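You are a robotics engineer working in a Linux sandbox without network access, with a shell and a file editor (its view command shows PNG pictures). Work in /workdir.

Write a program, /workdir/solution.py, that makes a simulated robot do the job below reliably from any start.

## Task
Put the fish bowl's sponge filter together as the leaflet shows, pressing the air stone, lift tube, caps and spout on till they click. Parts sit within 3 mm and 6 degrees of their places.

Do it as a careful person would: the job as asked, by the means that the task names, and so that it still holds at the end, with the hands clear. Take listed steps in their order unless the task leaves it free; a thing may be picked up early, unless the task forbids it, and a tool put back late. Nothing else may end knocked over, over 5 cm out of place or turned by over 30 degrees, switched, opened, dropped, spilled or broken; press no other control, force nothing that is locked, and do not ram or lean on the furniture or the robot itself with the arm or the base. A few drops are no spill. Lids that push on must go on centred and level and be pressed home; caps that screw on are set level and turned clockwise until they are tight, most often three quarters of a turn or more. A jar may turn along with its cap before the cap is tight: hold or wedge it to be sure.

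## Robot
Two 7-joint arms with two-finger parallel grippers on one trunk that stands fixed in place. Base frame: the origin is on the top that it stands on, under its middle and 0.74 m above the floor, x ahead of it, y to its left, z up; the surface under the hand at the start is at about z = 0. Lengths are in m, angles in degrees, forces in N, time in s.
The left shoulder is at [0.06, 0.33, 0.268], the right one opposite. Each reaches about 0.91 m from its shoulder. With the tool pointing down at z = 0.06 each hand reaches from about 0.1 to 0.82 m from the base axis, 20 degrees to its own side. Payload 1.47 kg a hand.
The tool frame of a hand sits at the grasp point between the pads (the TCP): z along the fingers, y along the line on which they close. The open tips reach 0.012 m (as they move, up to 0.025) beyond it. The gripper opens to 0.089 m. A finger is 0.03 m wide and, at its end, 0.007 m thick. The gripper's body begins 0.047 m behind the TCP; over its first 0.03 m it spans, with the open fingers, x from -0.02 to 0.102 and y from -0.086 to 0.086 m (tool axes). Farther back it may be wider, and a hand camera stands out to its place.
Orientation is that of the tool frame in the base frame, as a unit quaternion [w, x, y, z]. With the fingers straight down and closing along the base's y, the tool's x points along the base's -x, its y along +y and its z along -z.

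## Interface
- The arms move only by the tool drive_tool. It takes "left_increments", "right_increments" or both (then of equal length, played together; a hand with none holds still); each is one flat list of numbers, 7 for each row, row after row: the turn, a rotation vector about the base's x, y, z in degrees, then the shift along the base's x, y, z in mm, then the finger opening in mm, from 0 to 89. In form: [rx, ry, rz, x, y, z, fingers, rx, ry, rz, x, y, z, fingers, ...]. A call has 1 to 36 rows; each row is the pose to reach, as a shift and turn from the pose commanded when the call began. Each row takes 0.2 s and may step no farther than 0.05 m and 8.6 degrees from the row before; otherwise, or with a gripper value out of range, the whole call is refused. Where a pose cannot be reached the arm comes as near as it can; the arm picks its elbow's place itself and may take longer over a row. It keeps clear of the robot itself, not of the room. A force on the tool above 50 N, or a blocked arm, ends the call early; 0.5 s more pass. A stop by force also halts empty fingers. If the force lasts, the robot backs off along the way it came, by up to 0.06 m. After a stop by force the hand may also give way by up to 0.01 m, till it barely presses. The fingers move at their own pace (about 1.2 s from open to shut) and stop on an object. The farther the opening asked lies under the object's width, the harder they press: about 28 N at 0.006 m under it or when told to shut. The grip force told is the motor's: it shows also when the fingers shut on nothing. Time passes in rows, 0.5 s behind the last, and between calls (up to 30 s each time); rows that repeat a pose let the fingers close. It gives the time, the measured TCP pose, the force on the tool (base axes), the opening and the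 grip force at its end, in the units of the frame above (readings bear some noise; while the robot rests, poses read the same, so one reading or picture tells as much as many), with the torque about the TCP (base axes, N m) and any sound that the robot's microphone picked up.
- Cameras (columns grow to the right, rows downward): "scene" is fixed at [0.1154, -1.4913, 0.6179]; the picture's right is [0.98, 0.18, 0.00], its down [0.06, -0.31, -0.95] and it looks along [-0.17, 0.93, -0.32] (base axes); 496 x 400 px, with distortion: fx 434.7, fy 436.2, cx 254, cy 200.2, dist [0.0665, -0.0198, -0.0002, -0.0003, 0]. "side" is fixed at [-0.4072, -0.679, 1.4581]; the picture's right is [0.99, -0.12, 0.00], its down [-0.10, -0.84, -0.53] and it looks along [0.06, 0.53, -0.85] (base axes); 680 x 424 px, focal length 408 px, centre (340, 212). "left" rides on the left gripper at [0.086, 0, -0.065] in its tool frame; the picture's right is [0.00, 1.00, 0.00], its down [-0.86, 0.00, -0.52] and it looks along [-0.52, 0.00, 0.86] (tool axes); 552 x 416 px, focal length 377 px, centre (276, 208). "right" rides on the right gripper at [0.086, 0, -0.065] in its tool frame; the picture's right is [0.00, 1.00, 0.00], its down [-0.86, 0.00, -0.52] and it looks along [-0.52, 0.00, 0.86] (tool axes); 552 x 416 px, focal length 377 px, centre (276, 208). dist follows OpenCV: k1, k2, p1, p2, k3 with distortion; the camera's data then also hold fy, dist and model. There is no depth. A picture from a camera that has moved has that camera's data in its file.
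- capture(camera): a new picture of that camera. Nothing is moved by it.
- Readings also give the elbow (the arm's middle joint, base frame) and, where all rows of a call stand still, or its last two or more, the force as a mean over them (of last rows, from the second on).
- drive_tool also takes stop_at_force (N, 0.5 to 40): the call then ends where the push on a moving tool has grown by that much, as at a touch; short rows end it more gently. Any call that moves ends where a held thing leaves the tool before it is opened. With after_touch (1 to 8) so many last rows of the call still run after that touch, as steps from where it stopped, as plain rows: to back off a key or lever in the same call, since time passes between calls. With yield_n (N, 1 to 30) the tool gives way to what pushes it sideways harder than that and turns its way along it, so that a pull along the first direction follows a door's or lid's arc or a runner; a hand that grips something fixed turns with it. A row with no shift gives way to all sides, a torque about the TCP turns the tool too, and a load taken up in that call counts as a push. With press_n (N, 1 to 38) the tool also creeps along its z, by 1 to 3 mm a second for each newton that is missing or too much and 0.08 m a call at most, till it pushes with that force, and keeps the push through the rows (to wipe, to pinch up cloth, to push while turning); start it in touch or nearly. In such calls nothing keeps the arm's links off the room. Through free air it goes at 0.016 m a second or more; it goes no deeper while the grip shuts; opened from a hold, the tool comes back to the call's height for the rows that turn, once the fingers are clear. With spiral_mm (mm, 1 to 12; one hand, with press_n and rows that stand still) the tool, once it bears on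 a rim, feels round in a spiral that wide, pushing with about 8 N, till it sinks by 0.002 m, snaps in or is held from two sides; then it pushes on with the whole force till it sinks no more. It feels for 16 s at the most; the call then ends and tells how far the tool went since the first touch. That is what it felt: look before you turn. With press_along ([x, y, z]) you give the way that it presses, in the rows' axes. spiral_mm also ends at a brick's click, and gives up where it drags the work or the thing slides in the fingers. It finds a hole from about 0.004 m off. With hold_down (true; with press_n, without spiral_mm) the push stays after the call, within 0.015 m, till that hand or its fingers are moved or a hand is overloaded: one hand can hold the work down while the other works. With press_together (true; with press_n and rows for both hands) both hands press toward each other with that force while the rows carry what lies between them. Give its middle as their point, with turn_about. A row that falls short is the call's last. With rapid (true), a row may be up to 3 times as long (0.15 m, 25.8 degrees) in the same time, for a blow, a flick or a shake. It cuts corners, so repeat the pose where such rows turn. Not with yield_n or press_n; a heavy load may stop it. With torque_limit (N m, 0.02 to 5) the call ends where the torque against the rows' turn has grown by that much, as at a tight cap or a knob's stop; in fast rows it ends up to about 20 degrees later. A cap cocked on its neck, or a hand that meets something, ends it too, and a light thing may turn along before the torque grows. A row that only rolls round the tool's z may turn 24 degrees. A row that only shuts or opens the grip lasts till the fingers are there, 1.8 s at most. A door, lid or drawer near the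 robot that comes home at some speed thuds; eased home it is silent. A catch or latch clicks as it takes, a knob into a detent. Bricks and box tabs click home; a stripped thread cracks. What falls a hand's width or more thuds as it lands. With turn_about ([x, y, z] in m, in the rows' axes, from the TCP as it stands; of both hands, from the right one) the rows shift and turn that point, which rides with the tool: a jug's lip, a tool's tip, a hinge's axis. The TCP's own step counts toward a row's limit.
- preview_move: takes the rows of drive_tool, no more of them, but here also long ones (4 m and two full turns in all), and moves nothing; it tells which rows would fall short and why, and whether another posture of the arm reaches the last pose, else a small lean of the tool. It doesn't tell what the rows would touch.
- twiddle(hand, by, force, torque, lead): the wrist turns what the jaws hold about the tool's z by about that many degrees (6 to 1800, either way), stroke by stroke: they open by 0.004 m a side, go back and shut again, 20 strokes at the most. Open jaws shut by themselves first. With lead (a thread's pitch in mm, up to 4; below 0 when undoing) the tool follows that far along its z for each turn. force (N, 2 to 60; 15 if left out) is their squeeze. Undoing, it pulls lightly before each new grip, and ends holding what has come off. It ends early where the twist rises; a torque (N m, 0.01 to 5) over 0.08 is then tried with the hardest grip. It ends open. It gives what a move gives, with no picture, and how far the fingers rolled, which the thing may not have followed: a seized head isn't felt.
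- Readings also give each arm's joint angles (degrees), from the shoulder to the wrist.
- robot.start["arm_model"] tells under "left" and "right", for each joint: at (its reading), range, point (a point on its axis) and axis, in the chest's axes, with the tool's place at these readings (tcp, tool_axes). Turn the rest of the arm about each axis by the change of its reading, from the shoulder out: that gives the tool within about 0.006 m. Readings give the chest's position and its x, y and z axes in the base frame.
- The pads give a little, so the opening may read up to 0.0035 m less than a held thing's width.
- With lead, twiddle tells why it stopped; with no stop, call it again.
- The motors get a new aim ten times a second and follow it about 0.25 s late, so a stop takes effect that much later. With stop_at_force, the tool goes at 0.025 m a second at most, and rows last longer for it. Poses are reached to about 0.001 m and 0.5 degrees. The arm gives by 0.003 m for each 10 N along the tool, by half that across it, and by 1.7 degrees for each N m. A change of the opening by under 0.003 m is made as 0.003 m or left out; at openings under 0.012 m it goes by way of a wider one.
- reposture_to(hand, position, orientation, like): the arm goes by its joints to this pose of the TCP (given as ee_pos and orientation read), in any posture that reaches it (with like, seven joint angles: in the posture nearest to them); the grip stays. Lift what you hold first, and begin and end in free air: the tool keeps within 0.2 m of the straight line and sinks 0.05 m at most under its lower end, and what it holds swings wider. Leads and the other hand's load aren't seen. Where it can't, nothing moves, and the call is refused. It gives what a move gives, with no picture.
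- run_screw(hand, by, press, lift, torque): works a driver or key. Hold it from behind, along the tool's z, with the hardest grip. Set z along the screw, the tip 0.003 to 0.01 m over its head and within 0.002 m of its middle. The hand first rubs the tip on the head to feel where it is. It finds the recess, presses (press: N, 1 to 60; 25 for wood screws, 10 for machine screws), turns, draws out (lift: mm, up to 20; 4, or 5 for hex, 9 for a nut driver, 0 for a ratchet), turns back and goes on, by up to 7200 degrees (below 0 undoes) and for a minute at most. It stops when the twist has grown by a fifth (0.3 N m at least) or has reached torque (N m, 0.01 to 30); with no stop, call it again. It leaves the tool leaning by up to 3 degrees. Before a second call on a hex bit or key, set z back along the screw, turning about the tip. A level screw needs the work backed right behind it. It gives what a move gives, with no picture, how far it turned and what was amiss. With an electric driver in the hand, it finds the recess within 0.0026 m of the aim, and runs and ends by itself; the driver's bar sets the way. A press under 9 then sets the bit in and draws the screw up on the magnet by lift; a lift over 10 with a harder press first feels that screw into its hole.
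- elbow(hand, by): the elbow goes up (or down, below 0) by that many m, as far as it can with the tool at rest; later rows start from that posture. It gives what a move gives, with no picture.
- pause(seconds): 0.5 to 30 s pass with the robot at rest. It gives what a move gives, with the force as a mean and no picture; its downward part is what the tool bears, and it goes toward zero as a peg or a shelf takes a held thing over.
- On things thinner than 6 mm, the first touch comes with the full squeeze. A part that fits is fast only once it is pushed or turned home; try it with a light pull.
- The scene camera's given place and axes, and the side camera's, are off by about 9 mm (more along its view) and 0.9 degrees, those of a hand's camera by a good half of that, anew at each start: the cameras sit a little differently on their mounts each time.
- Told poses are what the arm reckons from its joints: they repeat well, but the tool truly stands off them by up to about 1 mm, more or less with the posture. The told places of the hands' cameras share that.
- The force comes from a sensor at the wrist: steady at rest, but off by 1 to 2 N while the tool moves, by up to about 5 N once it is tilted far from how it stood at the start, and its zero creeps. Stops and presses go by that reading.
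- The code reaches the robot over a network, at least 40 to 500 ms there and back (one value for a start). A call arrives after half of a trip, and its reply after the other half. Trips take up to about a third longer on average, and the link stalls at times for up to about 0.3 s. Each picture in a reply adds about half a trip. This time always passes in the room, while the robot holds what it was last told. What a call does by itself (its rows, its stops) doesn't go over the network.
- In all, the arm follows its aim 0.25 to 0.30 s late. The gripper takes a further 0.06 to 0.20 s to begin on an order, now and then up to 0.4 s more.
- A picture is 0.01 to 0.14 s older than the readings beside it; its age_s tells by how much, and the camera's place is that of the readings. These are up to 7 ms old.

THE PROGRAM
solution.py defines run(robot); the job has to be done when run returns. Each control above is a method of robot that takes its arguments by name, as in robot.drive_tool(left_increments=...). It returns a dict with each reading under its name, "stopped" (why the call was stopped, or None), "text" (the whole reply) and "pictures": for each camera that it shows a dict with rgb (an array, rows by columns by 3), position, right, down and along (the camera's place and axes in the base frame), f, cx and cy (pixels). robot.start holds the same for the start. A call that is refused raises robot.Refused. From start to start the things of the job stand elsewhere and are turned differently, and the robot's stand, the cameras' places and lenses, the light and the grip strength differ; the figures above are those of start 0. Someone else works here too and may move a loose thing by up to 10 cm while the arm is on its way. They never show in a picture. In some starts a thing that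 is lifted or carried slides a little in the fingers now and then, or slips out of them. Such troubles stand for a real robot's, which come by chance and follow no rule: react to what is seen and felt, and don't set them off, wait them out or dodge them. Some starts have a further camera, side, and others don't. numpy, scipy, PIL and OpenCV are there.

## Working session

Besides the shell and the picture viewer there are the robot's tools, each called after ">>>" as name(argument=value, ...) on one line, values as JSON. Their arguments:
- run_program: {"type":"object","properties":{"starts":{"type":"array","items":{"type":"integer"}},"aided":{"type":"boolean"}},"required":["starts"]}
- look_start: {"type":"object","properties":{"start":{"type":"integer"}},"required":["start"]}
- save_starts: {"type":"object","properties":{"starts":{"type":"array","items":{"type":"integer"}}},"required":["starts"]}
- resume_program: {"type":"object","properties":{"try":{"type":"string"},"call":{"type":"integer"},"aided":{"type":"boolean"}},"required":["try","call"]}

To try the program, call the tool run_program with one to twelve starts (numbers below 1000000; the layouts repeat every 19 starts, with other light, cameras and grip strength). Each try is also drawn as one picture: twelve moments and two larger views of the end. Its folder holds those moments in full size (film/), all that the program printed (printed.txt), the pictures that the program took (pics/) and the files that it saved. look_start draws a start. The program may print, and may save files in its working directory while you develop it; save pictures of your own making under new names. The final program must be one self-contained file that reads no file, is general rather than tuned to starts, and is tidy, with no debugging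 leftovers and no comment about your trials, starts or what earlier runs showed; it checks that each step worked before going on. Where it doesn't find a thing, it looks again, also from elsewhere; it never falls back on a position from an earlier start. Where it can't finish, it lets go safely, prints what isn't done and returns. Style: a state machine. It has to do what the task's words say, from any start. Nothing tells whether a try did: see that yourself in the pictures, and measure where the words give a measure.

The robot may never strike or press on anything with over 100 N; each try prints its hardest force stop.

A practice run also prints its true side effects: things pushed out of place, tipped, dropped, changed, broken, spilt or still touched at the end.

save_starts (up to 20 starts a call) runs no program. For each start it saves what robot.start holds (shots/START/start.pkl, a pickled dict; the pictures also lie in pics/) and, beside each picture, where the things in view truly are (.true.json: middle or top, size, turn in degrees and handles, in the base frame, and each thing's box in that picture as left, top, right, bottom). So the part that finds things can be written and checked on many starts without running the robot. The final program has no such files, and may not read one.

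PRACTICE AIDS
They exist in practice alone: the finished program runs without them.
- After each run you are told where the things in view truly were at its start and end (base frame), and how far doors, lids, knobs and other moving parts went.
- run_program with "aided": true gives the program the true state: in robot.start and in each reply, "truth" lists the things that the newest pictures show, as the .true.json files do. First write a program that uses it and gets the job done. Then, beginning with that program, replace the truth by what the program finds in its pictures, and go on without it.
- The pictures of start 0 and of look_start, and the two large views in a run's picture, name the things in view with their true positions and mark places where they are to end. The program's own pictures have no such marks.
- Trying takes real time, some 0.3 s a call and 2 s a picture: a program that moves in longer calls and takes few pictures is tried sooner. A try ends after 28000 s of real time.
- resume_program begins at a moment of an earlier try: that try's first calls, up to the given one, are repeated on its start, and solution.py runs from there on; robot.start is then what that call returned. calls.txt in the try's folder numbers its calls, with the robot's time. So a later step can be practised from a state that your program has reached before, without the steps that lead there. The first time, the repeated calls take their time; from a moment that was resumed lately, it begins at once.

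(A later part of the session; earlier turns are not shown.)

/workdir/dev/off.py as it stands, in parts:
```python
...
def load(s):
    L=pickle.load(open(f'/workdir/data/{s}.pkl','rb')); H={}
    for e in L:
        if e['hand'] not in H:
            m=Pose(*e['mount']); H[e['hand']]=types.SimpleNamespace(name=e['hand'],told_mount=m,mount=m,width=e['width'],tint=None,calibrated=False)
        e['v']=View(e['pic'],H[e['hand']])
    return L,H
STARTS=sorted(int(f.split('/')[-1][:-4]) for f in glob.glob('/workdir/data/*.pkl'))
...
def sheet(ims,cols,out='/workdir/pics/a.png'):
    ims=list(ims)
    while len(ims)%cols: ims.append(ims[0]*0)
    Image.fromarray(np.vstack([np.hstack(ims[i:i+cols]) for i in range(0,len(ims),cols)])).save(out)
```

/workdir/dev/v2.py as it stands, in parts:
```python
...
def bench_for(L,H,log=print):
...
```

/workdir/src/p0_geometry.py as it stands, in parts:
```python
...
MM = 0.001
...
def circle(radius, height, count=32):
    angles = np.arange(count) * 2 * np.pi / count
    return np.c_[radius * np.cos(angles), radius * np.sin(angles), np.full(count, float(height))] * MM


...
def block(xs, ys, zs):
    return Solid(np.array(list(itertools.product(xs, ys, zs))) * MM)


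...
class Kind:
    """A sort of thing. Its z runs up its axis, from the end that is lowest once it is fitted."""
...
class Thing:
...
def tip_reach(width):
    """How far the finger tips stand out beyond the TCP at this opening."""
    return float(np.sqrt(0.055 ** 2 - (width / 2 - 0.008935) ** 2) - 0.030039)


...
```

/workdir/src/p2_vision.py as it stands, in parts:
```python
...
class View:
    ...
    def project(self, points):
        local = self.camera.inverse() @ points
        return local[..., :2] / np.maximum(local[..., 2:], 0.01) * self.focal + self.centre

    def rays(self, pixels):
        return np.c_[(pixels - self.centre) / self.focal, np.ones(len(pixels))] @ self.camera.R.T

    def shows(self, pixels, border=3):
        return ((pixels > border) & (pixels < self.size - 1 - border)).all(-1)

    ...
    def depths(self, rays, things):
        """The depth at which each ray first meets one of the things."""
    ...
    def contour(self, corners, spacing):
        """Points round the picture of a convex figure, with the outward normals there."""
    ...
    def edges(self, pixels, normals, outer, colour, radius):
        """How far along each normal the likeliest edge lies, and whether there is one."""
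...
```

```bash
cd /workdir && cat src/p3_bench.py; cat dev/off.py dev/v2.py dev/v3.py dev/collect.py
```

```text
# ---------------------------------------------------------------- the workplace

COARSE_RADII = (8, 5, 3, 2)
NEAR_RADII = (14, 9, 5, 3, 2, 2)
FINE_RADII = (5, 3, 2, 2)


class Bench:
    """What is known of the workplace and of the things on it."""

    def __init__(self, hands):
        self.posts = [Thing(MAST, Pose())] + [Thing(ARM_BASE, Pose(level(hand.chain.shoulder))) for hand in hands]
        self.board = Thing(BOARD, Pose([0.31, 0, 0]))
        self.floor, self.leaflets, self.neighbours, self.holders = [], [], [], []
        self.ground = None
        self.foot = None
        self.loose, self.fitted = [], []

    def things(self, but=None):
        """All that can hide a part from a camera."""
        known = self.posts + self.leaflets + self.holders + [self.foot] + self.loose + self.fitted
        return [thing for thing in known if thing is not None and thing is not but]

    def relief(self, but=None):
        if self.ground is None:
            return Relief(self.posts, np.full(Relief.SHAPE, 0.22, np.float32))
        return Relief(self.things(but) + self.neighbours, self.ground.heights)

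    def find_furniture(self, views):
        """Finds the board, the leaflet behind it and the neighbouring kit's mat beside it."""
        hand = views[0].hand
        hand.tint = views[len(views) // 2].board_tint(self.board)
        bare = plan_view(views, "board", BOARD_TOP)
        contrast = box_sum(bare, 0.22, 0.52) - 0.9 * box_sum(bare, 0.25, 0.55)
        board = Thing(BOARD, Pose(peaks(contrast, 0.1, -1, 1)[0]))
        if fit(board, views, [], spread_of([0.02, 0.02, 0], [0, 0, 5]), NEAR_RADII) < 0.25:
            raise Trouble("the work board is not to be seen")
        self.board = board
        mat = Thing(MAT, board.pose @ Pose([0, self.mat_edge(views), 0]))
        leaflet = Thing(LEAFLET, self.leaflet_edge(views))
        self.floor = [board, mat]
        self.ground = Relief(self.floor)
        self.neighbours = [Thing(OTHER_KIT, mat.pose)]
        self.leaflets = [leaflet, Thing(OTHER_LEAFLET, mat.pose @ Pose([0.125, 0.02, 0]))]

    def mat_edge(self, views):
        """How far left of the board's middle the mat begins."""
        sides = np.arange(0.26, 0.45, 0.001)
        grid = np.array([[[x, y, BOARD_TOP] for x in np.linspace(-0.09, 0.09, 40)] for y in sides])
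        share = plan_view(views, "mat", BOARD_TOP)[Relief.cells(self.board.pose @ grid)].mean(1)
        return sides[np.argmax(share > 0.4)] if share.max() > 0.4 else sides[-1]

    def leaflet_edge(self, views):
        """The pose of the leaflet's lower edge: the longest step from dark to bright behind the board."""
        light = plan_view(views, None, 0.0)
        step = np.clip(np.roll(light, -2, 0) - np.roll(light, 2, 0), 0, 0.5) * (np.roll(light, 2, 0) > 0)
        line = np.linspace(-0.21, 0.21, 70)[:, None] * Y
        poses = [self.board.pose @ Pose([x, y, 0], turn(yaw * Z)) for x in np.arange(0.114, 0.2, 0.002)
                 for y in np.arange(-0.12, 0.12, 0.006) for yaw in np.arange(-6, 6.1, 0.75)]
        edges = np.array([pose @ line for pose in poses])
        sharp = np.clip(np.roll(light, -1, 0) - np.roll(light, 1, 0), 0, 0.8)
        return poses[int((step + 0.2 * sharp)[Relief.cells(edges)].sum(1).argmax())]

    def in_area(self, place):
        return 0.04 < place[0] < 0.65 and -0.52 < place[1] < self.floor[1].pose.p[1] + 0.13

    def candidates(self, kind, views, standing=False):
        """Things of a kind that the views show and that are not known yet, the likeliest first."""
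        others = self.things()
        hiding = [thing for thing in others if thing.kind.colour != "board"]
        if standing:
            chart = np.mean([plan_view(views, kind.colour, z, hiding) for z in (0.04, 0.06, 0.08, 0.1)], axis=0)
            places = peaks(box_sum(chart, 0.012, 0.012), 0.025, 0.45, 5)
        else:
            chart = plan_view(views, kind.colour, BOARD_TOP + min(kind.radius, kind.length / 2), hiding)
            chart = box_sum(chart, 1.3 * kind.radius, 1.3 * kind.radius)
            places = blob_middles(chart, 0.3 * kind.radius * kind.length) + peaks(chart, 1.8 * kind.radius, 0.55, 8)
        found, tried = [], []
        for place in filter(self.in_area, places):
            if all(norm(place - other) > 0.5 * kind.radius for other in tried) and len(tried) < 12:
                tried.append(place)
                found.append(locate(kind, place, views, others, self.ground, COARSE_RADII, tries=2))
        return sorted(found, key=lambda result: -result[1])

    def is_vacant(self, thing):
        return all(norm(level(thing.middle - other.middle)) > 0.8 * max(thing.kind.radius, other.kind.radius)
                   for other in self.loose + self.fitted)

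    def find_foot(self, views):
        known, self.foot = self.foot, None
        found = self.candidates(FOOT, views)
        if not found or found[0][1] < 0.45:
            self.foot = known
            raise Trouble("the filter's foot is not to be seen")
        self.foot = found[0][0]

    def find_loose(self, views, wanted):
        """Adds the loose parts that the views show, up to the numbers that are wanted of each kind."""
        for kinds, standing in (((LIFT, STRAINER), True), ((COARSE,), False), ((FINE,), False),
                                ((LIFT, STRAINER), False), ((SPOUT,), False), ((CAP,), False), ((STONE,), False)):
            found = [result for kind in kinds if self.count(kind) < wanted.count(kind)
                     for result in self.candidates(kind, views, standing)]
            for thing, worth in sorted(found, key=lambda result: -result[1]):
                if worth > 0.42 and self.count(thing.kind) < wanted.count(thing.kind) and self.is_vacant(thing):
                    self.loose.append(thing)
                    thing.worth = worth

    def count(self, kind):
        return sum(thing.kind is kind for thing in self.loose)

    def note_holders(self):
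        """The lift tube stands on a peg and the strainers stand in a rack; both stay as obstacles."""
        standing = [thing for thing in self.loose if not thing.kind.stands and thing.pose.axis[2] > 0.9]
        self.holders = [Thing(PEG, Pose(level(thing.middle) + BOARD_TOP * Z)) for thing in standing
                        if thing.kind is LIFT]
        strainers = [level(thing.middle) for thing in standing if thing.kind is STRAINER]
        if len(strainers) == 2:
            self.holders.append(Thing(RACK, Pose(np.mean(strainers, axis=0) + BOARD_TOP * Z,
                                                 turn(heading(strainers[1] - strainers[0]) * Z))))


import pickle,glob,time,numpy as np,cv2,types,sys
from PIL import Image
exec(''.join(open(f).read() for f in sorted(glob.glob('/workdir/src/p[0-9]_*.py'))))
def load(s):
    L=pickle.load(open(f'/workdir/data/{s}.pkl','rb')); H={}
    for e in L:
        if e['hand'] not in H:
            m=Pose(*e['mount']); H[e['hand']]=types.SimpleNamespace(name=e['hand'],told_mount=m,mount=m,width=e['width'],tint=None,calibrated=False)
        e['v']=View(e['pic'],H[e['hand']])
    return L,H
STARTS=sorted(int(f.split('/')[-1][:-4]) for f in glob.glob('/workdir/data/*.pkl'))
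PAL={'board':(230,210,160),'table':(120,80,40),'paper':(255,255,255),'mat':(0,90,90),'dark':(0,0,0),'blue':(0,0,255),'pale':(0,255,255),'green':(0,200,0),'clear':(170,255,0)}
def labelimg(v): return np.array([PAL[r[0]] for r in SHADES],np.uint8)[v.labels]
def crop(v,things,others=(),size=200,half=None,text=''):
    rgb=np.clip(v.image*(v.hand.tint if v.hand.tint is not None else 1),0,255).astype(np.uint8)
    uv=v.project(things[0].corners); c=(uv.max(0)+uv.min(0))/2; h=half or max(14,np.abs(uv-c).max()*1.3); k=size/(2*h)
    im=cv2.warpAffine(rgb,np.array([[k,0,size/2-k*c[0]],[0,k,size/2-k*c[1]]]),(size,size),flags=cv2.INTER_CUBIC)
    for t in things:
        P=v.outline(t,[o for o in others if o is not t])[0]
        for p in (v.project(P)-c)*k+size/2: cv2.circle(im,(int(p[0]*16),int(p[1]*16)),14,(255,0,0),-1,cv2.LINE_AA,4)
    cv2.putText(im,text,(2,12),0,.42,(255,255,0),1); return im
def sheet(ims,cols,out='/workdir/pics/a.png'):
    ims=list(ims)
    while len(ims)%cols: ims.append(ims[0]*0)
    Image.fromarray(np.vstack([np.hstack(ims[i:i+cols]) for i in range(0,len(ims),cols)])).save(out)
exec(open('/workdir/dev/off.py').read())
NAMES={'air stone':STONE,'lift tube':LIFT,'strainer tube':STRAINER,'coarse filter sponge':COARSE,'fine filter sponge':FINE,'strainer cap':CAP,'filter spout':SPOUT}
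ALL=[STONE,LIFT,STRAINER,STRAINER,COARSE,COARSE,FINE,FINE,CAP,CAP,SPOUT]
def tmid(t): return (t.corners@t.pose.R).max(0)/2@t.pose.R.T+(t.corners@t.pose.R).min(0)/2@t.pose.R.T
def bench_for(L,H,log=print):
    sh=[types.SimpleNamespace(chain=types.SimpleNamespace(shoulder=np.array([.06,y,.268]))) for y in(.33,-.33)]
    b=Bench(sh); V=[e['v'] for e in L if e['tag']=='survey']; T=L[0]['all']; t0=time.time()
    b.find_furniture(V); b.find_foot(V); ft=np.array([t for t in T if t['name']=='filter foot'][0]['centre'])-[.006,0,.019]
    out=[]
    for n,h in H.items():
        F=[e['v'] for e in L if e['tag']=='foot' and e['hand']==n]
        if h.tint is None: h.tint=F[-1].board_tint(b.board)
        f=resting(FOOT,turn(heading(b.foot.pose.R[:,0])*Z),b.foot.middle,b.ground)
        sup=fit(f,F,[],spread_of([.02,.02,0],[0,0,5]),(40,28,20,14,9,5,3,2,2),calibrate=True); h.calibrated=True
        d=h.told_mount.inverse()@h.mount; out.append(f'{n[0]} {sup:.2f} e{((f.pose.p-ft)[:2]/MM).round(1)} d{(d.p/MM).round()}')
        if n=='right': b.foot=f
    b.find_furniture(V)
    lf=[t for e in L for t in e['truth'] if t['name']=='filter leaflet']; p=b.leaflets[0].pose
    if 0: log('board',((b.board.pose.p-ft+[.02,0,.009])[:2]/MM).round(),'mat %.3f'%(b.floor[1].pose.p[1]-ft[1]),'leaf',((p@[.0965,0,0]-lf[0]['centre'])[:2]/MM).round() if lf else '',round(heading(p.R[:,0])-(lf[0]['yaw']+90 if lf else 0),1),*out)
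    log(*out,end=' '); return b,V,T
if __name__=='__main__':
  for s in map(int,sys.argv[1:]) if sys.argv[1:] else STARTS:
    L,H=load(s); t0=time.time(); print(s,end=' '); b,V,T=bench_for(L,H); b.find_loose(V,ALL); o=[]
    for th in b.loose:
        c=[t for t in T if NAMES.get(t['name']) is th.kind]; t=min(c,key=lambda t:norm(t['centre']-tmid(th))) if c else None
        e=norm(t['centre']-tmid(th))/MM if t else 99; tl=angle(th.pose.axis,Z)
        if e>6 or th.worth<.55: o.append('%s w%.2f e%.0f t%.0f/%s'%(th.kind.name,th.worth,e,tl,t and t['tilt']))
    print(len(b.loose),'%.0fs'%(time.time()-t0),o)
exec(open('/workdir/dev/v2.py').read().split("if __name__")[0])
ims=[]
for s in (1,14,13,15):
    L,H=load(s); b,V,T=bench_for(L,H,lambda *a,**k:0)
    v=[e['v'] for e in L if e['tag']=='foot' and e['hand']=='right'][0]
    rgb=np.clip(v.image*v.hand.tint*1.3,0,255).astype(np.uint8); k=2.5
    for x0 in (0,392):
        im=cv2.resize(rgb[256:,x0:x0+160],None,fx=k,fy=k,interpolation=cv2.INTER_CUBIC)
        for so in v.fingers.kind.solids[:2]:
            P,_=v.contour(v.tool@so.corners,3)
            for p in (v.project(P)-[x0,256]+.5)*k-.5: cv2.circle(im,(int(p[0]*16),int(p[1]*16)),16,(255,0,0),-1,cv2.LINE_AA,4)
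        ims.append(im)
sheet(ims,4)
L,H=load(4); b,V,T=bench_for(L,H); print([(t.middle.round(3),round(w,2)) for t,w in b.candidates(CAP,V)])
import pickle
def camera_pose(picture):
    u, _, v = np.linalg.svd(np.array([picture[key] for key in ("right", "down", "along")], float).T)
    return Pose(picture["position"], u @ v)
_cf=Hand.can_follow
def cf(self,rows):
    ok=_cf(self,rows)
    if not ok: print('PREVIEW',self.name,rows[-1].p.round(2),self.note[self.note.find('('):][:150],file=OUT,flush=True)
    return ok
Hand.can_follow=cf
def run(robot):
    global OUT
    rig=Rig(robot); R=Hand(rig,'right'); L=Hand(rig,'left'); LOG=[]; truth={(t['name'],tuple(t['centre'])):t for t in robot.start['truth'] if 'size' in t}
    def shot(h,tag):
        o=rig.call('capture',camera=h.name)
        LOG.append(dict(tag=tag,hand=h.name,pic=o['pictures'][h.name],truth=o['truth'],width=h.width,mount=(h.told_mount.p,h.told_mount.R),joints=h.joints))
        for t in o['truth']:
            if 'size' in t: truth[(t['name'],tuple(t['centre']))]=t
    fixed=[Thing(MAST,Pose())]+[Thing(ARM_BASE,Pose(level(h.chain.shoulder))) for h in (L,R)]
    blind=Relief(fixed,np.full(Relief.SHAPE,0.2,np.float32))
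    def go(h,g,rel):
        t=rig.readings['time']; h.travel(g,rel); q=h.chain.solve(g)
        print('go %.0fs err %.1f'%(rig.readings['time']-t,norm(h.pose.p-g.p)/MM),h.joints.round().astype(int).tolist(),q.round().astype(int).tolist(),file=out)
    OUT=out=open('moves.txt','w')
    go(L,L.parking,blind)
    for y,ty in((-0.2,-0.22),(0.0,0.02),(0.17,0.26)):
        tgt=np.array([0.32,ty,0]); g=R.view_pose(tgt,0.46,0,0); g=g.turned(X*np.degrees(np.arctan2(ty-y,0.46)),tgt)
        go(R,g,blind); shot(R,'survey')
    T=list(truth.values()); foot=[t for t in T if t['name']=='filter foot'][0]; fx,fy=foot['centre'][0]-0.006,foot['centre'][1]
    things=fixed+[Thing(BOARD,Pose([fx-0.02,fy,0])),Thing(FOOT,Pose([fx,fy,.009])),Thing(LEAFLET,Pose([fx+.105,fy-.29,0]))]
    things+=[Thing(LIFT,Pose([*t['centre'][:2],.009])) for t in T if 'tube' in t['name']]
    g=np.full(Relief.SHAPE,0.04,np.float32); g[:,Relief.cells(np.array([0,fy+.44]))[1]:]=0.15
    rel=Relief(things,g)
    def views(tgt,d,bearings,tag,slant=31,R=R):
        missed=False
        for b in bearings:
            for db,dd in itertools.product((0,25,-25,50,-50),(0,.04,.08)):
                p=R.view_pose(np.array(tgt),d+dd,b+db,slant); q=R.chain.solve(p)
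                if q is not None and R.chain.strain(q)<2.5 and rel.gap(p@R.skin(),.014)>.014:
                    try: go(R,p,rel); shot(R,tag)
                    except Trouble as e: print(tag,e)
                    break
            else: missed=True
        return missed
    views([fx,fy,.033],0.21,(0,70,150),'foot'); views([fx,fy,.033],0.30,(-90,),'foot',20)
    later=[]
    for k,t in enumerate(sorted([t for t in T if any(n in t['name'] for n in('sponge','cap','spout','stone','tube'))],key=lambda t:t['centre'][1])):
        c=list(t['centre'])
        if 'tube' in t['name']: c[2]=.09
        bs=(0,120)
        if t['tilt']>80: bs=(t['yaw'],t['yaw']+90,t['yaw']+180,t['yaw']-90)
        elif k%2: bs=bs[::-1]
        if norm(level(c)-level(R.chain.shoulder))>.66 or views(c,0.19,bs,t['name']+' %d'%k): later.append((c,0.19,bs,t['name']+' %d'%k))
    go(R,R.parking,rel)
    views([fx,fy,.033],0.21,(0,-70,-150),'foot',R=L); views([fx,fy,.033],0.30,(90,),'foot',20,R=L)
    for a in later: views(*a,R=L)
    LOG[0]['all']=list(truth.values())
    pickle.dump(LOG,open('log.pkl','wb')); out.close(); print('time',rig.readings['time'])
```

```bash
cd /workdir && ls; ls runs | tail -40; ls start0/pics; ls pics | head -30; cat dev/base0.py dev/m4.py
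```

```text
data
dev
pics
runs
shots
showtruth.py
solution.py
src
start0
002_start1
003_start1
004_start1
005_start1
006_start1
007_start1
008_start1
009_start1
010_start1
011_start0
012_start0
012_start7
013_start7
014_start15
014_start7
015_start15
015_start4
015_start6
015_start7
016_start4
017_start1
017_start10
017_start12
017_start13
017_start14
017_start16
017_start17
017_start2
017_start3
017_start5
017_start8
017_start9
000_left.json
000_left.png
000_right.json
000_right.png
000_scene.json
000_scene.png
000_side.json
000_side.png
a.png
b.png
l00.png
l01.png
l02.png
l03.png
l04.png
l05.png
l06.png
l07.png
l08.png
l09.png
l10.png
l11.png
l12.png
l13.png
l14.png
l15.png
l16.png
l17.png
l18.png
l19.png
l20.png
l21.png
l22.png
m_hand.png
m_scene.png
m_side.png
import numpy as np, cv2, time, pickle, os
from scipy.spatial.transform import Rotation as Rot
from PIL import Image

def q2R(q): return Rot.from_quat([q[1],q[2],q[3],q[0]]).as_matrix()
def R2q(R):
    x,y,z,w=Rot.from_matrix(R).as_quat(); return [float(w),float(x),float(y),float(z)]
def rot(axis,deg):
    a=np.array(axis,float); return Rot.from_rotvec(a/np.linalg.norm(a)*np.radians(deg)).as_matrix()
DOWN=np.diag([-1.,1,-1])
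def down(yaw=0,pitch=0): return rot([0,0,1],yaw)@rot([0,1,0],pitch)@DOWN
CAM=np.array([0.086,0,-0.065]); ALONG=np.array([-0.5177,0,0.8556])
class Arm:
    def __init__(s,robot,name):
        s.r=robot; s.n=name; st=robot.start
        s.p=np.array(st[name+'_ee_pos']); s.R=q2R(st[name+'_orientation']); s.g=min(89,st[name+'_gripper_width']*1000); s.last=st
    def rows(s,p,R,g,step,astep):
        rv=Rot.from_matrix(R@s.R.T).as_rotvec(degrees=True); d=p-s.p
        n=int(max(1,np.ceil(np.linalg.norm(d)/step),np.ceil(np.linalg.norm(rv)/astep)))
        return [list(rv*k/n)+list(d*1000*k/n)+[g] for k in range(1,n+1)]
    def move(s,p=None,R=None,g=None,step=0.03,astep=8,hold=0,**kw):
        p=s.p if p is None else np.array(p,float); R=s.R if R is None else R; g=s.g if g is None else g
        rows=s.rows(p,R,g,step,astep); rows+=[rows[-1]]*hold
        assert len(rows)<=36,len(rows)
        o=s.r.drive_tool(**{s.n+'_increments':[float(v) for r in rows for v in r]},**kw)
        s.last=o; s.g=g
        if o['stopped'] or kw:
            s.p=np.array(o[s.n+'_ee_pos']); s.R=q2R(o[s.n+'_orientation'])
        else: s.p=p; s.R=R
        m=np.array(o[s.n+'_ee_pos'])
        print(s.n,'t',o['time'],'goal',np.round(p,4),'at',m,'ang',round(np.degrees(Rot.from_matrix(q2R(o[s.n+'_orientation'])@R.T).magnitude()),2),'F',o[s.n+'_force'],'w',o[s.n+'_gripper_width'],'gf',o[s.n+'_grasp_force'],'q',o[s.n+'_joint angles'],'stop',o['stopped'],list(o.get('pictures',{})))
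        return o
    def look(s,target,dist,R):
        cam=np.array(target)-R@ALONG*dist
        s.move(cam-R@CAM,R)
        return s.r.capture(camera=s.n)
LOG=[]
def snap(robot,cam,tag=''):
    o=robot.capture(camera=cam)
    LOG.append(dict(tag=tag,cam=cam,o=o))
    pickle.dump(LOG,open('log.pkl','wb'))
    return o
def look(a,target,dist,R,tag=''):
    cam=np.array(target)-R@ALONG*dist
    a.move(cam-R@CAM,R,hold=2)
    return snap(a.r,a.n,tag)
def reach(w):
    y=0.035465-(0.0888-w)/2; return 0.012+np.sqrt(0.055**2-y*y)-0.042039
def extra(o):
    ks=[l for l in o['text'].split('\n') if not any(l.startswith(p) for p in('time','left_','right_','chest','left j','right j'))]
    if ks: print('    TEXT',ks)
_m=Arm.move
def _mv(s,*a,**k):
    o=_m(s,*a,**k); extra(o); return o
Arm.move=_mv
def tip(a,p,R,w,**k): return a.move(np.array(p)-R[:,2]*reach(w),R,**k)
def tr(o,*names):
    print('    TRUTH',[(t['name'],t['centre'],t['yaw'],t['tilt'],t['foot_top_z']) for t in o['truth'] if any(n in t['name'] for n in names)])
from measure import *
L=pickle.load(open('/workdir/runs/004_start1/log.pkl','rb'))
def ortho(v,c,k=3,y=0):
    u,z=np.meshgrid(np.arange(-120,70,1/k) if y==0 else np.arange(-95,95,1/k),np.arange(130,-40,-1/k))
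    X=np.array(c)+(u[...,None]*[1,0,0]+z[...,None]*[0,0,1])/1000
    uv=v.proj(X.reshape(-1,3),np.zeros(6)).reshape(*u.shape,2).astype(np.float32)
    im=cv2.remap(v.rgb,uv[...,0],uv[...,1],cv2.INTER_CUBIC); im=(255*(im/255.)**0.6).astype(np.uint8)
    u0=-u[0,0]
    for zz in range(-40,130,10):
        yy=int((130-zz)*k); cv2.putText(im,str(zz),(2,yy),0,.35,(255,0,0))
        for uu in range(-120,120,10): cv2.circle(im,(int((uu+u0)*k),yy),2 if uu==0 else 1,(255,0,0),-1)
    return im
v=lambda i:V(L[i]['o']['pictures']['left'])
c=[.3,-.08,.22]
a=np.hstack([ortho(v(12),c),ortho(v(13),c),ortho(v(20),[.3,-.065,.22])]); b=np.hstack([ortho(v(i),c,y=1) for i in (18,16,21)])
Image.fromarray(np.vstack([a,b])).save('/workdir/pics/a.png')
```

View /workdir/start0/pics/000_side.png

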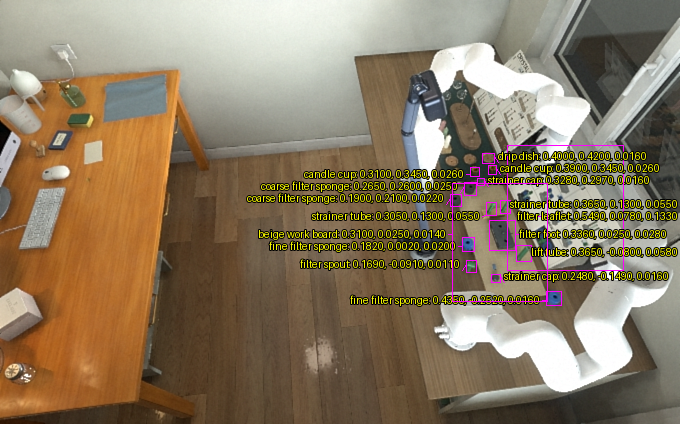

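```bash
cd /workdir && for r in runs/00[4-9]* runs/010*; do echo $r $(ls $r/pics | wc -l) $(ls $r | tr '\n' ' '); done; python3 - <<'E'
exec(open('/workdir/dev/off.py').read())
import pickle
for r in ('007','008','009','010'):
    try:
        L=pickle.load(open(f'/workdir/runs/{r}_start1/log.pkl','rb')); print(r,[(i,e['tag'],e['cam']) for i,e in enumerate(L)])
    except Exception as e: print(r,e)
L,H=load(1); print([(i,e['tag'],e['hand']) for i,e in enumerate(L)])
print(L[0]['all'])
E
```

```text
runs/004_start1 54 calls.txt film film.png log.pkl pics printed.txt solution.py
runs/005_start1 28 calls.txt film film.png log.pkl pics printed.txt solution.py
runs/006_start1 10 calls.txt film film.png log.pkl pics printed.txt solution.py
runs/007_start1 68 calls.txt film film.png log.pkl pics printed.txt solution.py
runs/008_start1 6 calls.txt film film.png log.pkl pics printed.txt solution.py
runs/009_start1 6 calls.txt film film.png log.pkl pics printed.txt solution.py
runs/010_start1 10 calls.txt film film.png log.pkl pics printed.txt solution.py
007 [(0, 'pick', 'right'), (1, 'lift', 'right'), (2, 'lift', 'right'), (3, 'lift', 'right'), (4, 'pick', 'right'), (5, 'str', 'right'), (6, 'str', 'right'), (7, 'str', 'right'), (8, 'pick', 'right'), (9, 'str', 'right'), (10, 'str', 'right'), (11, 'str', 'right'), (12, 'pick', 'right'), (13, 'sp', 'right'), (14, 'sp', 'right'), (15, 'sp', 'right'), (16, 'pick', 'right'), (17, 'sp', 'right'), (18, 'sp', 'right'), (19, 'sp', 'right'), (20, 'pick', 'right'), (21, 'sp', 'right'), (22, 'sp', 'right'), (23, 'sp', 'right'), (24, 'pick', 'right'), (25, 'cap', 'right'), (26, 'cap', 'right'), (27, 'cap', 'right'), (28, 'pick', 'right'), (29, 'spout', 'right'), (30, 'spout', 'right'), (31, 'spout', 'right'), (32, '', 'right')]
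008 [(0, '', 'right'), (1, '', 'right')]
009 [(0, '', 'right'), (1, '', 'right')]
010 [(0, '', 'right')]
[(0, 'survey', 'right'), (1, 'survey', 'right'), (2, 'survey', 'right'), (3, 'foot', 'right'), (4, 'foot', 'right'), (5, 'foot', 'right'), (6, 'foot', 'right'), (7, 'fine filter sponge 0', 'right'), (8, 'fine filter sponge 0', 'right'), (9, 'fine filter sponge 1', 'right'), (10, 'fine filter sponge 1', 'right'), (11, 'lift tube 2', 'right'), (12, 'lift tube 2', 'right'), (13, 'strainer cap 3', 'right'), (14, 'strainer cap 3', 'right'), (15, 'air stone 4', 'right'), (16, 'air stone 4', 'right'), (17, 'air stone 4', 'right'), (18, 'air stone 4', 'right'), (19, 'strainer cap 5', 'right'), (20, 'strainer cap 5', 'right'), (21, 'strainer tube 6', 'right'), (22, 'strainer tube 6', 'right'), (23, 'strainer tube 7', 'right'), (24, 'strainer tube 7', 'right'), (25, 'filter spout 8', 'right'), (26, 'filter spout 8', 'right'), (27, 'coarse filter sponge 9', 'right'), (28, 'coarse filter sponge 9', 'right'), (29, 'coarse filter sponge 10', 'right'), (30, 'coarse filter sponge 10', 'right'), (31, 'foot', 'left'), (32, 'foot', 'left'), (33, 'foot', 'left'), (34, 'foot', 'left')]
[{'name': 'strainer tube', 'centre': [0.415, 0.08, 0.055], 'size': [0.019, 0.019, 0.091], 'yaw': -90.0, 'tilt': 0, 'foot_top_z': [0.009, 0.1]}, {'name': 'coarse filter sponge', 'centre': [0.342, 0.195, 0.025], 'size': [0.045, 0.045, 0.031], 'yaw': 54.0, 'tilt': 0, 'foot_top_z': [0.009, 0.04]}, {'name': 'fine filter sponge', 'centre': [0.447, -0.189, 0.025], 'size': [0.045, 0.045, 0.031], 'yaw': -9.0, 'tilt': 0, 'foot_top_z': [0.009, 0.04]}, {'name': 'strainer tube', 'centre': [0.355, 0.08, 0.055], 'size': [0.019, 0.019, 0.091], 'yaw': -90.0, 'tilt': 0, 'foot_top_z': [0.009, 0.1]}, {'name': 'coarse filter sponge',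 'centre': [0.264, 0.207, 0.025], 'size': [0.045, 0.045, 0.031], 'yaw': -128.0, 'tilt': 0, 'foot_top_z': [0.009, 0.04]}, {'name': 'fine filter sponge', 'centre': [0.239, -0.265, 0.021], 'size': [0.045, 0.045, 0.031], 'yaw': 76.0, 'tilt': 20, 'foot_top_z': [-0.002, 0.045]}, {'name': 'lift tube', 'centre': [0.415, -0.13, 0.058], 'size': [0.019, 0.019, 0.098], 'yaw': -90.0, 'tilt': 0, 'foot_top_z': [0.009, 0.107]}, {'name': 'filter spout', 'centre': [0.278, 0.1, 0.023], 'size': [0.026, 0.043, 0.028], 'yaw': 58.0, 'tilt': 0, 'foot_top_z': [0.009, 0.037]}, {'name': 'strainer cap', 'centre': [0.267, -0.049, 0.016], 'size': [0.027, 0.027, 0.013], 'yaw': -71.0, 'tilt': 0, 'foot_top_z': [0.009, 0.022]}, {'name': 'strainer cap', 'centre': [0.311, 0.047, 0.016], 'size': [0.027, 0.027, 0.013], 'yaw': 78.0, 'tilt': 0, 'foot_top_z': [0.009, 0.022]}, {'name': 'candle cup', 'centre': [0.44, 0.295, 0.026], 'size': [0.03, 0.03, 0.034], 'yaw': -90.0, 'tilt': 0, 'foot_top_z': [0.009, 0.043]}, {'name': 'candle cup', 'centre': [0.36, 0.295, 0.026], 'size': [0.03, 0.03, 0.034], 'yaw': -90.0, 'tilt': 0, 'foot_top_z': [0.009, 0.043]}, {'name': 'candle cup', 'centre': [0.28, 0.295, 0.026], 'size': [0.03, 0.03, 0.034], 'yaw': -90.0, 'tilt': 0, 'foot_top_z': [0.009, 0.043]}, {'name': 'filter foot', 'centre': [0.386, -0.025, 0.028], 'size': [0.114, 0.076, 0.038], 'yaw': -90.0, 'tilt': 0, 'foot_top_z': [0.009, 0.047]}, {'name': 'drip dish', 'centre': [0.45, 0.37, 0.016], 'size': [0.054, 0.054, 0.014], 'yaw': -90.0, 'tilt': 0, 'foot_top_z': [0.009, 0.023]}, {'name': 'drip dish', 'centre': [0.365, 0.37, 0.016], 'size': [0.054, 0.054, 0.014], 'yaw': -90.0, 'tilt': 0, 'foot_top_z': [0.009, 0.023]}, {'name': 'air stone', 'centre': [0.234, 0.035, 0.005], 'size': [0.01, 0.01, 0.022], 'yaw': 62.0, 'tilt': 90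, 'foot_top_z': [0.0, 0.01]}, {'name': 'crystal ball', 'centre': [0.28, 0.78, 0.028], 'size': [0.045, 0.045, 0.038], 'yaw': -90.0, 'tilt': 0, 'foot_top_z': [0.009, 0.047]}, {'name': 'crystal ball', 'centre': [0.36, 0.78, 0.028], 'size': [0.045, 0.045, 0.038], 'yaw': -90.0, 'tilt': 0, 'foot_top_z': [0.009, 0.047]}, {'name': 'pink candle', 'centre': [0.27, 0.538, 0.059], 'size': [0.021, 0.021, 0.09], 'yaw': -90.0, 'tilt': 0, 'foot_top_z': [0.014, 0.104]}, {'name': 'beige work board', 'centre': [0.36, -0.025, 0.014], 'size': [0.52, 0.22, 0.027], 'yaw': -90.0, 'tilt': 0, 'foot_top_z': [0.0, 0.027]}, {'name': 'drip dish', 'centre': [0.28, 0.37, 0.016], 'size': [0.054, 0.054, 0.014], 'yaw': -90.0, 'tilt': 0, 'foot_top_z': [0.009, 0.023]}, {'name': 'filter leaflet', 'centre': [0.598, 0.008, 0.133], 'size': [0.42, 0.193, 0.265], 'yaw': -89.0, 'tilt': 0, 'foot_top_z': [0.0, 0.265]}, {'name': 'green candle', 'centre': [0.27, 0.493, 0.059], 'size': [0.021, 0.021, 0.09], 'yaw': -90.0, 'tilt': 0, 'foot_top_z': [0.014, 0.104]}, {'name': 'cream candle', 'centre': [0.27, 0.448, 0.059], 'size': [0.021, 0.021, 0.09], 'yaw': -90.0, 'tilt': 0, 'foot_top_z': [0.014, 0.104]}]
```

```bash
cd /workdir && python3 - <<'E'
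import pickle,numpy as np,cv2
from PIL import Image
L=pickle.load(open('/workdir/runs/007_start1/log.pkl','rb'))
ims=[]
for i in (0,1,3,5,13,17,25,29,32):
    im=L[i]['o']['pictures']['right']['rgb']; im=(255*(im/255.)**0.75).astype(np.uint8).copy(); cv2.putText(im,str(i),(5,20),0,.7,(255,0,0),2); ims.append(im)
Image.fromarray(np.vstack([np.hstack(ims[i:i+3]) for i in range(0,9,3)])).save('pics/a.png')
E
```

```text
(no output)
```

View /workdir/pics/a.png

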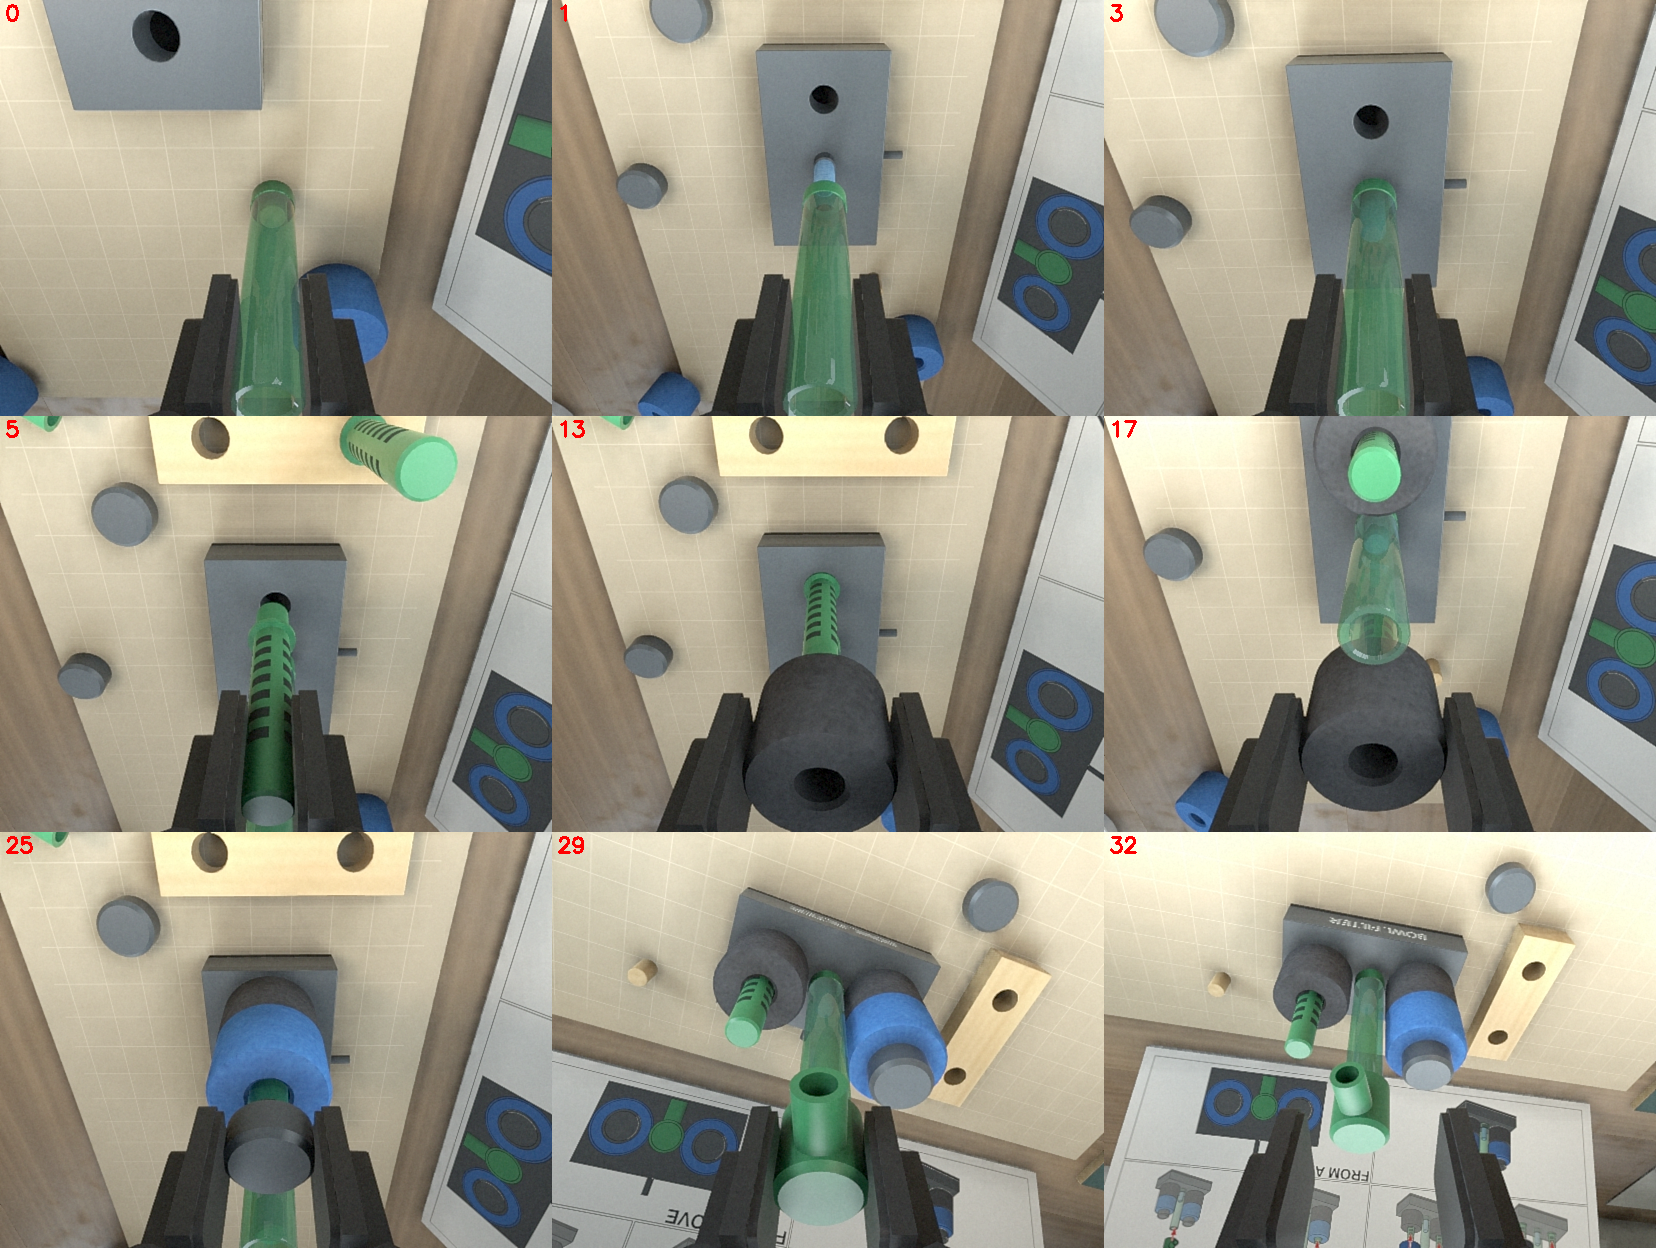

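```bash
cd /workdir && python3 - <<'E'
import pickle,numpy as np,cv2
from PIL import Image
L=pickle.load(open('/workdir/runs/007_start1/log.pkl','rb'))
ims=[]
for i,x0 in ((25,130),(32,110),(13,100)):
    im=L[i]['o']['pictures']['right']['rgb'][256:,x0:x0+330]; im=(255*np.clip(im/255.*1.5,0,1)**0.6).astype(np.uint8); ims.append(cv2.resize(im,None,fx=3,fy=3,interpolation=cv2.INTER_CUBIC))
Image.fromarray(np.vstack(ims)).save('pics/a.png')
E
```

```text
(no output)
```

View /workdir/pics/a.png

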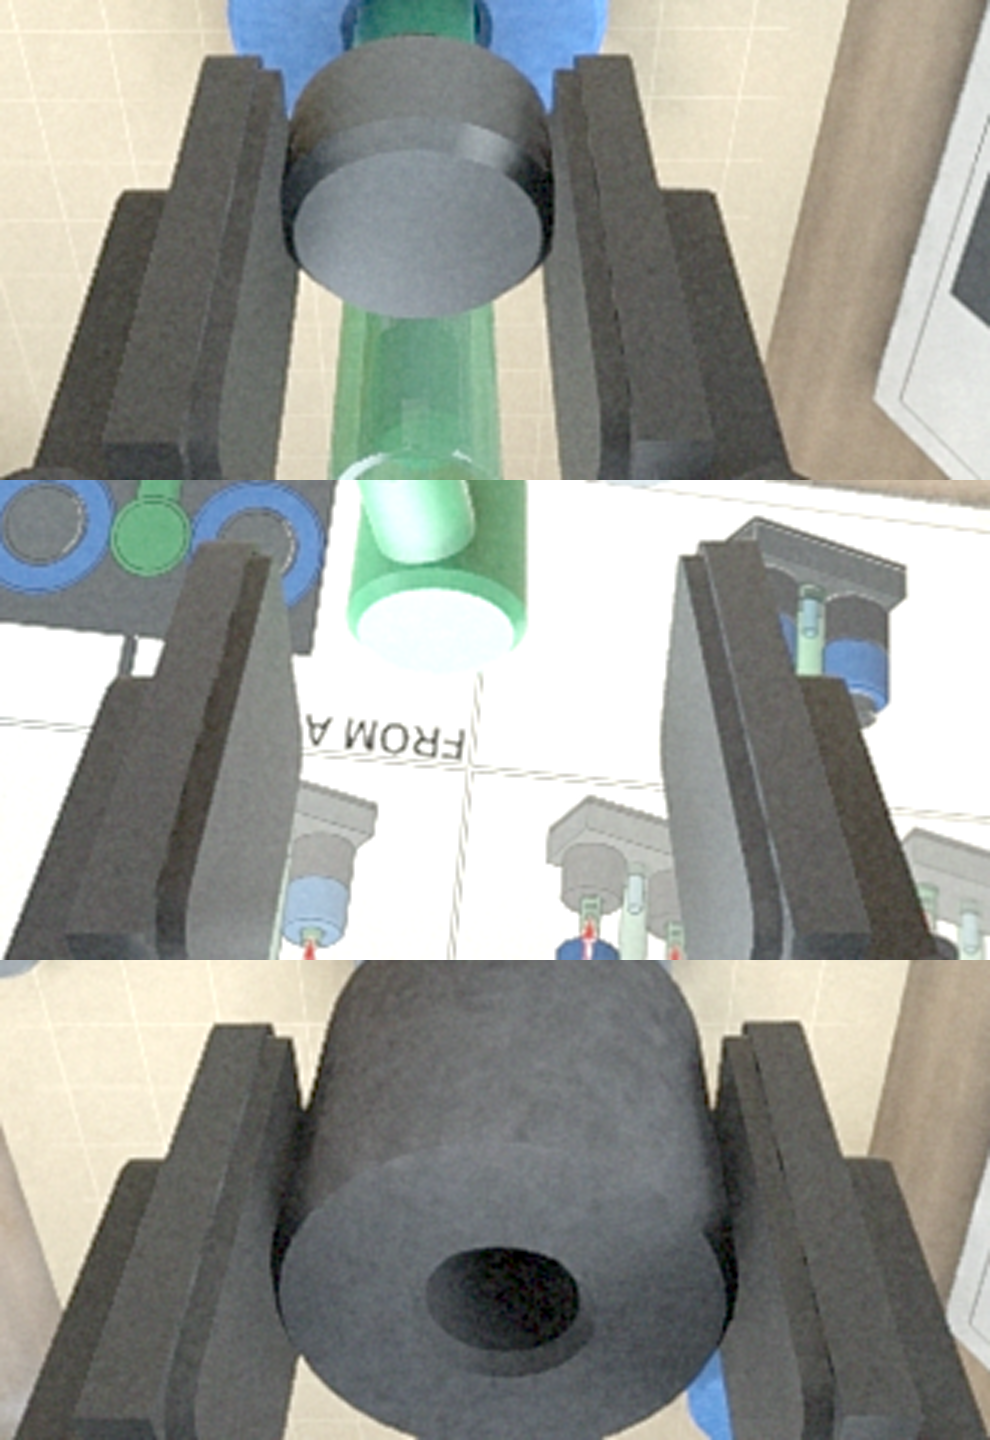

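```bash
cd /workdir && cat > dev/v4.py <<'E'
exec(open('/workdir/dev/v2.py').read().split("if __name__")[0])
from scipy.optimize import least_squares
def solids(w,th):
    a2,y1,dz,a1,d1,a3,y3,d3=th; tip=tip_reach(w)/MM; h=w/MM/2; out=[]
    for s in(-1,1):
        out+=[block((-a1,a1),(s*h,s*(h+2)),(tip-42,tip-d1)),block((-a2,a2),(s*(h+2),s*(h+y1)),(tip-42,tip+dz)),block((-a3,a3),(s*(h+2),s*(h+y3)),(tip-48,tip-d3))]
    return out
def sd(v,so,P):
    D=[]
    for s in so:
        px=v.project(v.tool@s.corners); E=ConvexHull(px).equations; D.append((P@E[:,:2].T+E[:,2]).max(1))
    return np.min(D,0)
views=[]
for s in STARTS:
    L,H=load(s); b,V,T=bench_for(L,H,lambda *a,**k:0)
    for n in H:
        views+=[e['v'] for e in L if e['tag']=='foot' and e['hand']==n]
pickle.dump([(v.tool.p,v.tool.R) for v in views],open('/tmp/x.pkl','wb'))
th=np.array([15,7,0,14,1,9,14,20.])
for rad in (10,6,5):
    obs=[]
    for v in views:
        so=solids(v.hand.width,th); t=Thing(Kind('f','dark',so),v.tool)
        pcs=[v.contour(v.tool@s.corners,3) for s in so]; pts,nr=(np.vstack([p[k] for p in pcs]) for k in(0,1)); px=v.project(pts)
        keep=v.shows(px)&np.isinf(v.depths(v.rays(px+2*nr),[t]))
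        px,nr=px[keep],nr[keep]; m,f=v.edges(px,nr,np.ones(len(px),bool),'dark',rad); obs.append((px+m[:,None]*nr)[f])
    r=least_squares(lambda x:np.concatenate([sd(v,solids(v.hand.width,x),P) for v,P in zip(views[::2],obs[::2])]),th,loss='soft_l1',f_scale=2,diff_step=None,x_scale=1,max_nfev=8)
    th=r.x; print(th.round(2),np.median(np.abs(r.fun)))
ims=[]
for v in views[::35]:
    rgb=np.clip(v.image*v.hand.tint*1.3,0,255).astype(np.uint8); k=2.5
    for x0 in (0,392):
        im=cv2.resize(rgb[256:,x0:x0+160],None,fx=k,fy=k,interpolation=cv2.INTER_CUBIC)
        for so in solids(v.hand.width,th):
            P,_=v.contour(v.tool@so.corners,3)
            for p in (v.project(P)-[x0,256]+.5)*k-.5: cv2.circle(im,(int(p[0]*16),int(p[1]*16)),16,(255,0,0),-1,cv2.LINE_AA,4)
        ims.append(im)
sheet(ims,4)
E
time python3 dev/v4.py
```

```text
[13.71  8.78 -0.65 14.29  2.31 10.73 11.89 20.03] 2.960719065389867
[13.51  9.12 -0.9  14.1   2.33 10.46 12.05 19.65] 2.728145274764424
[13.76  9.01 -1.3  14.14  2.33  7.83 13.93 18.15] 2.5204777929814384
real	0m55.392s
user	0m56.844s
sys	0m1.662s
```

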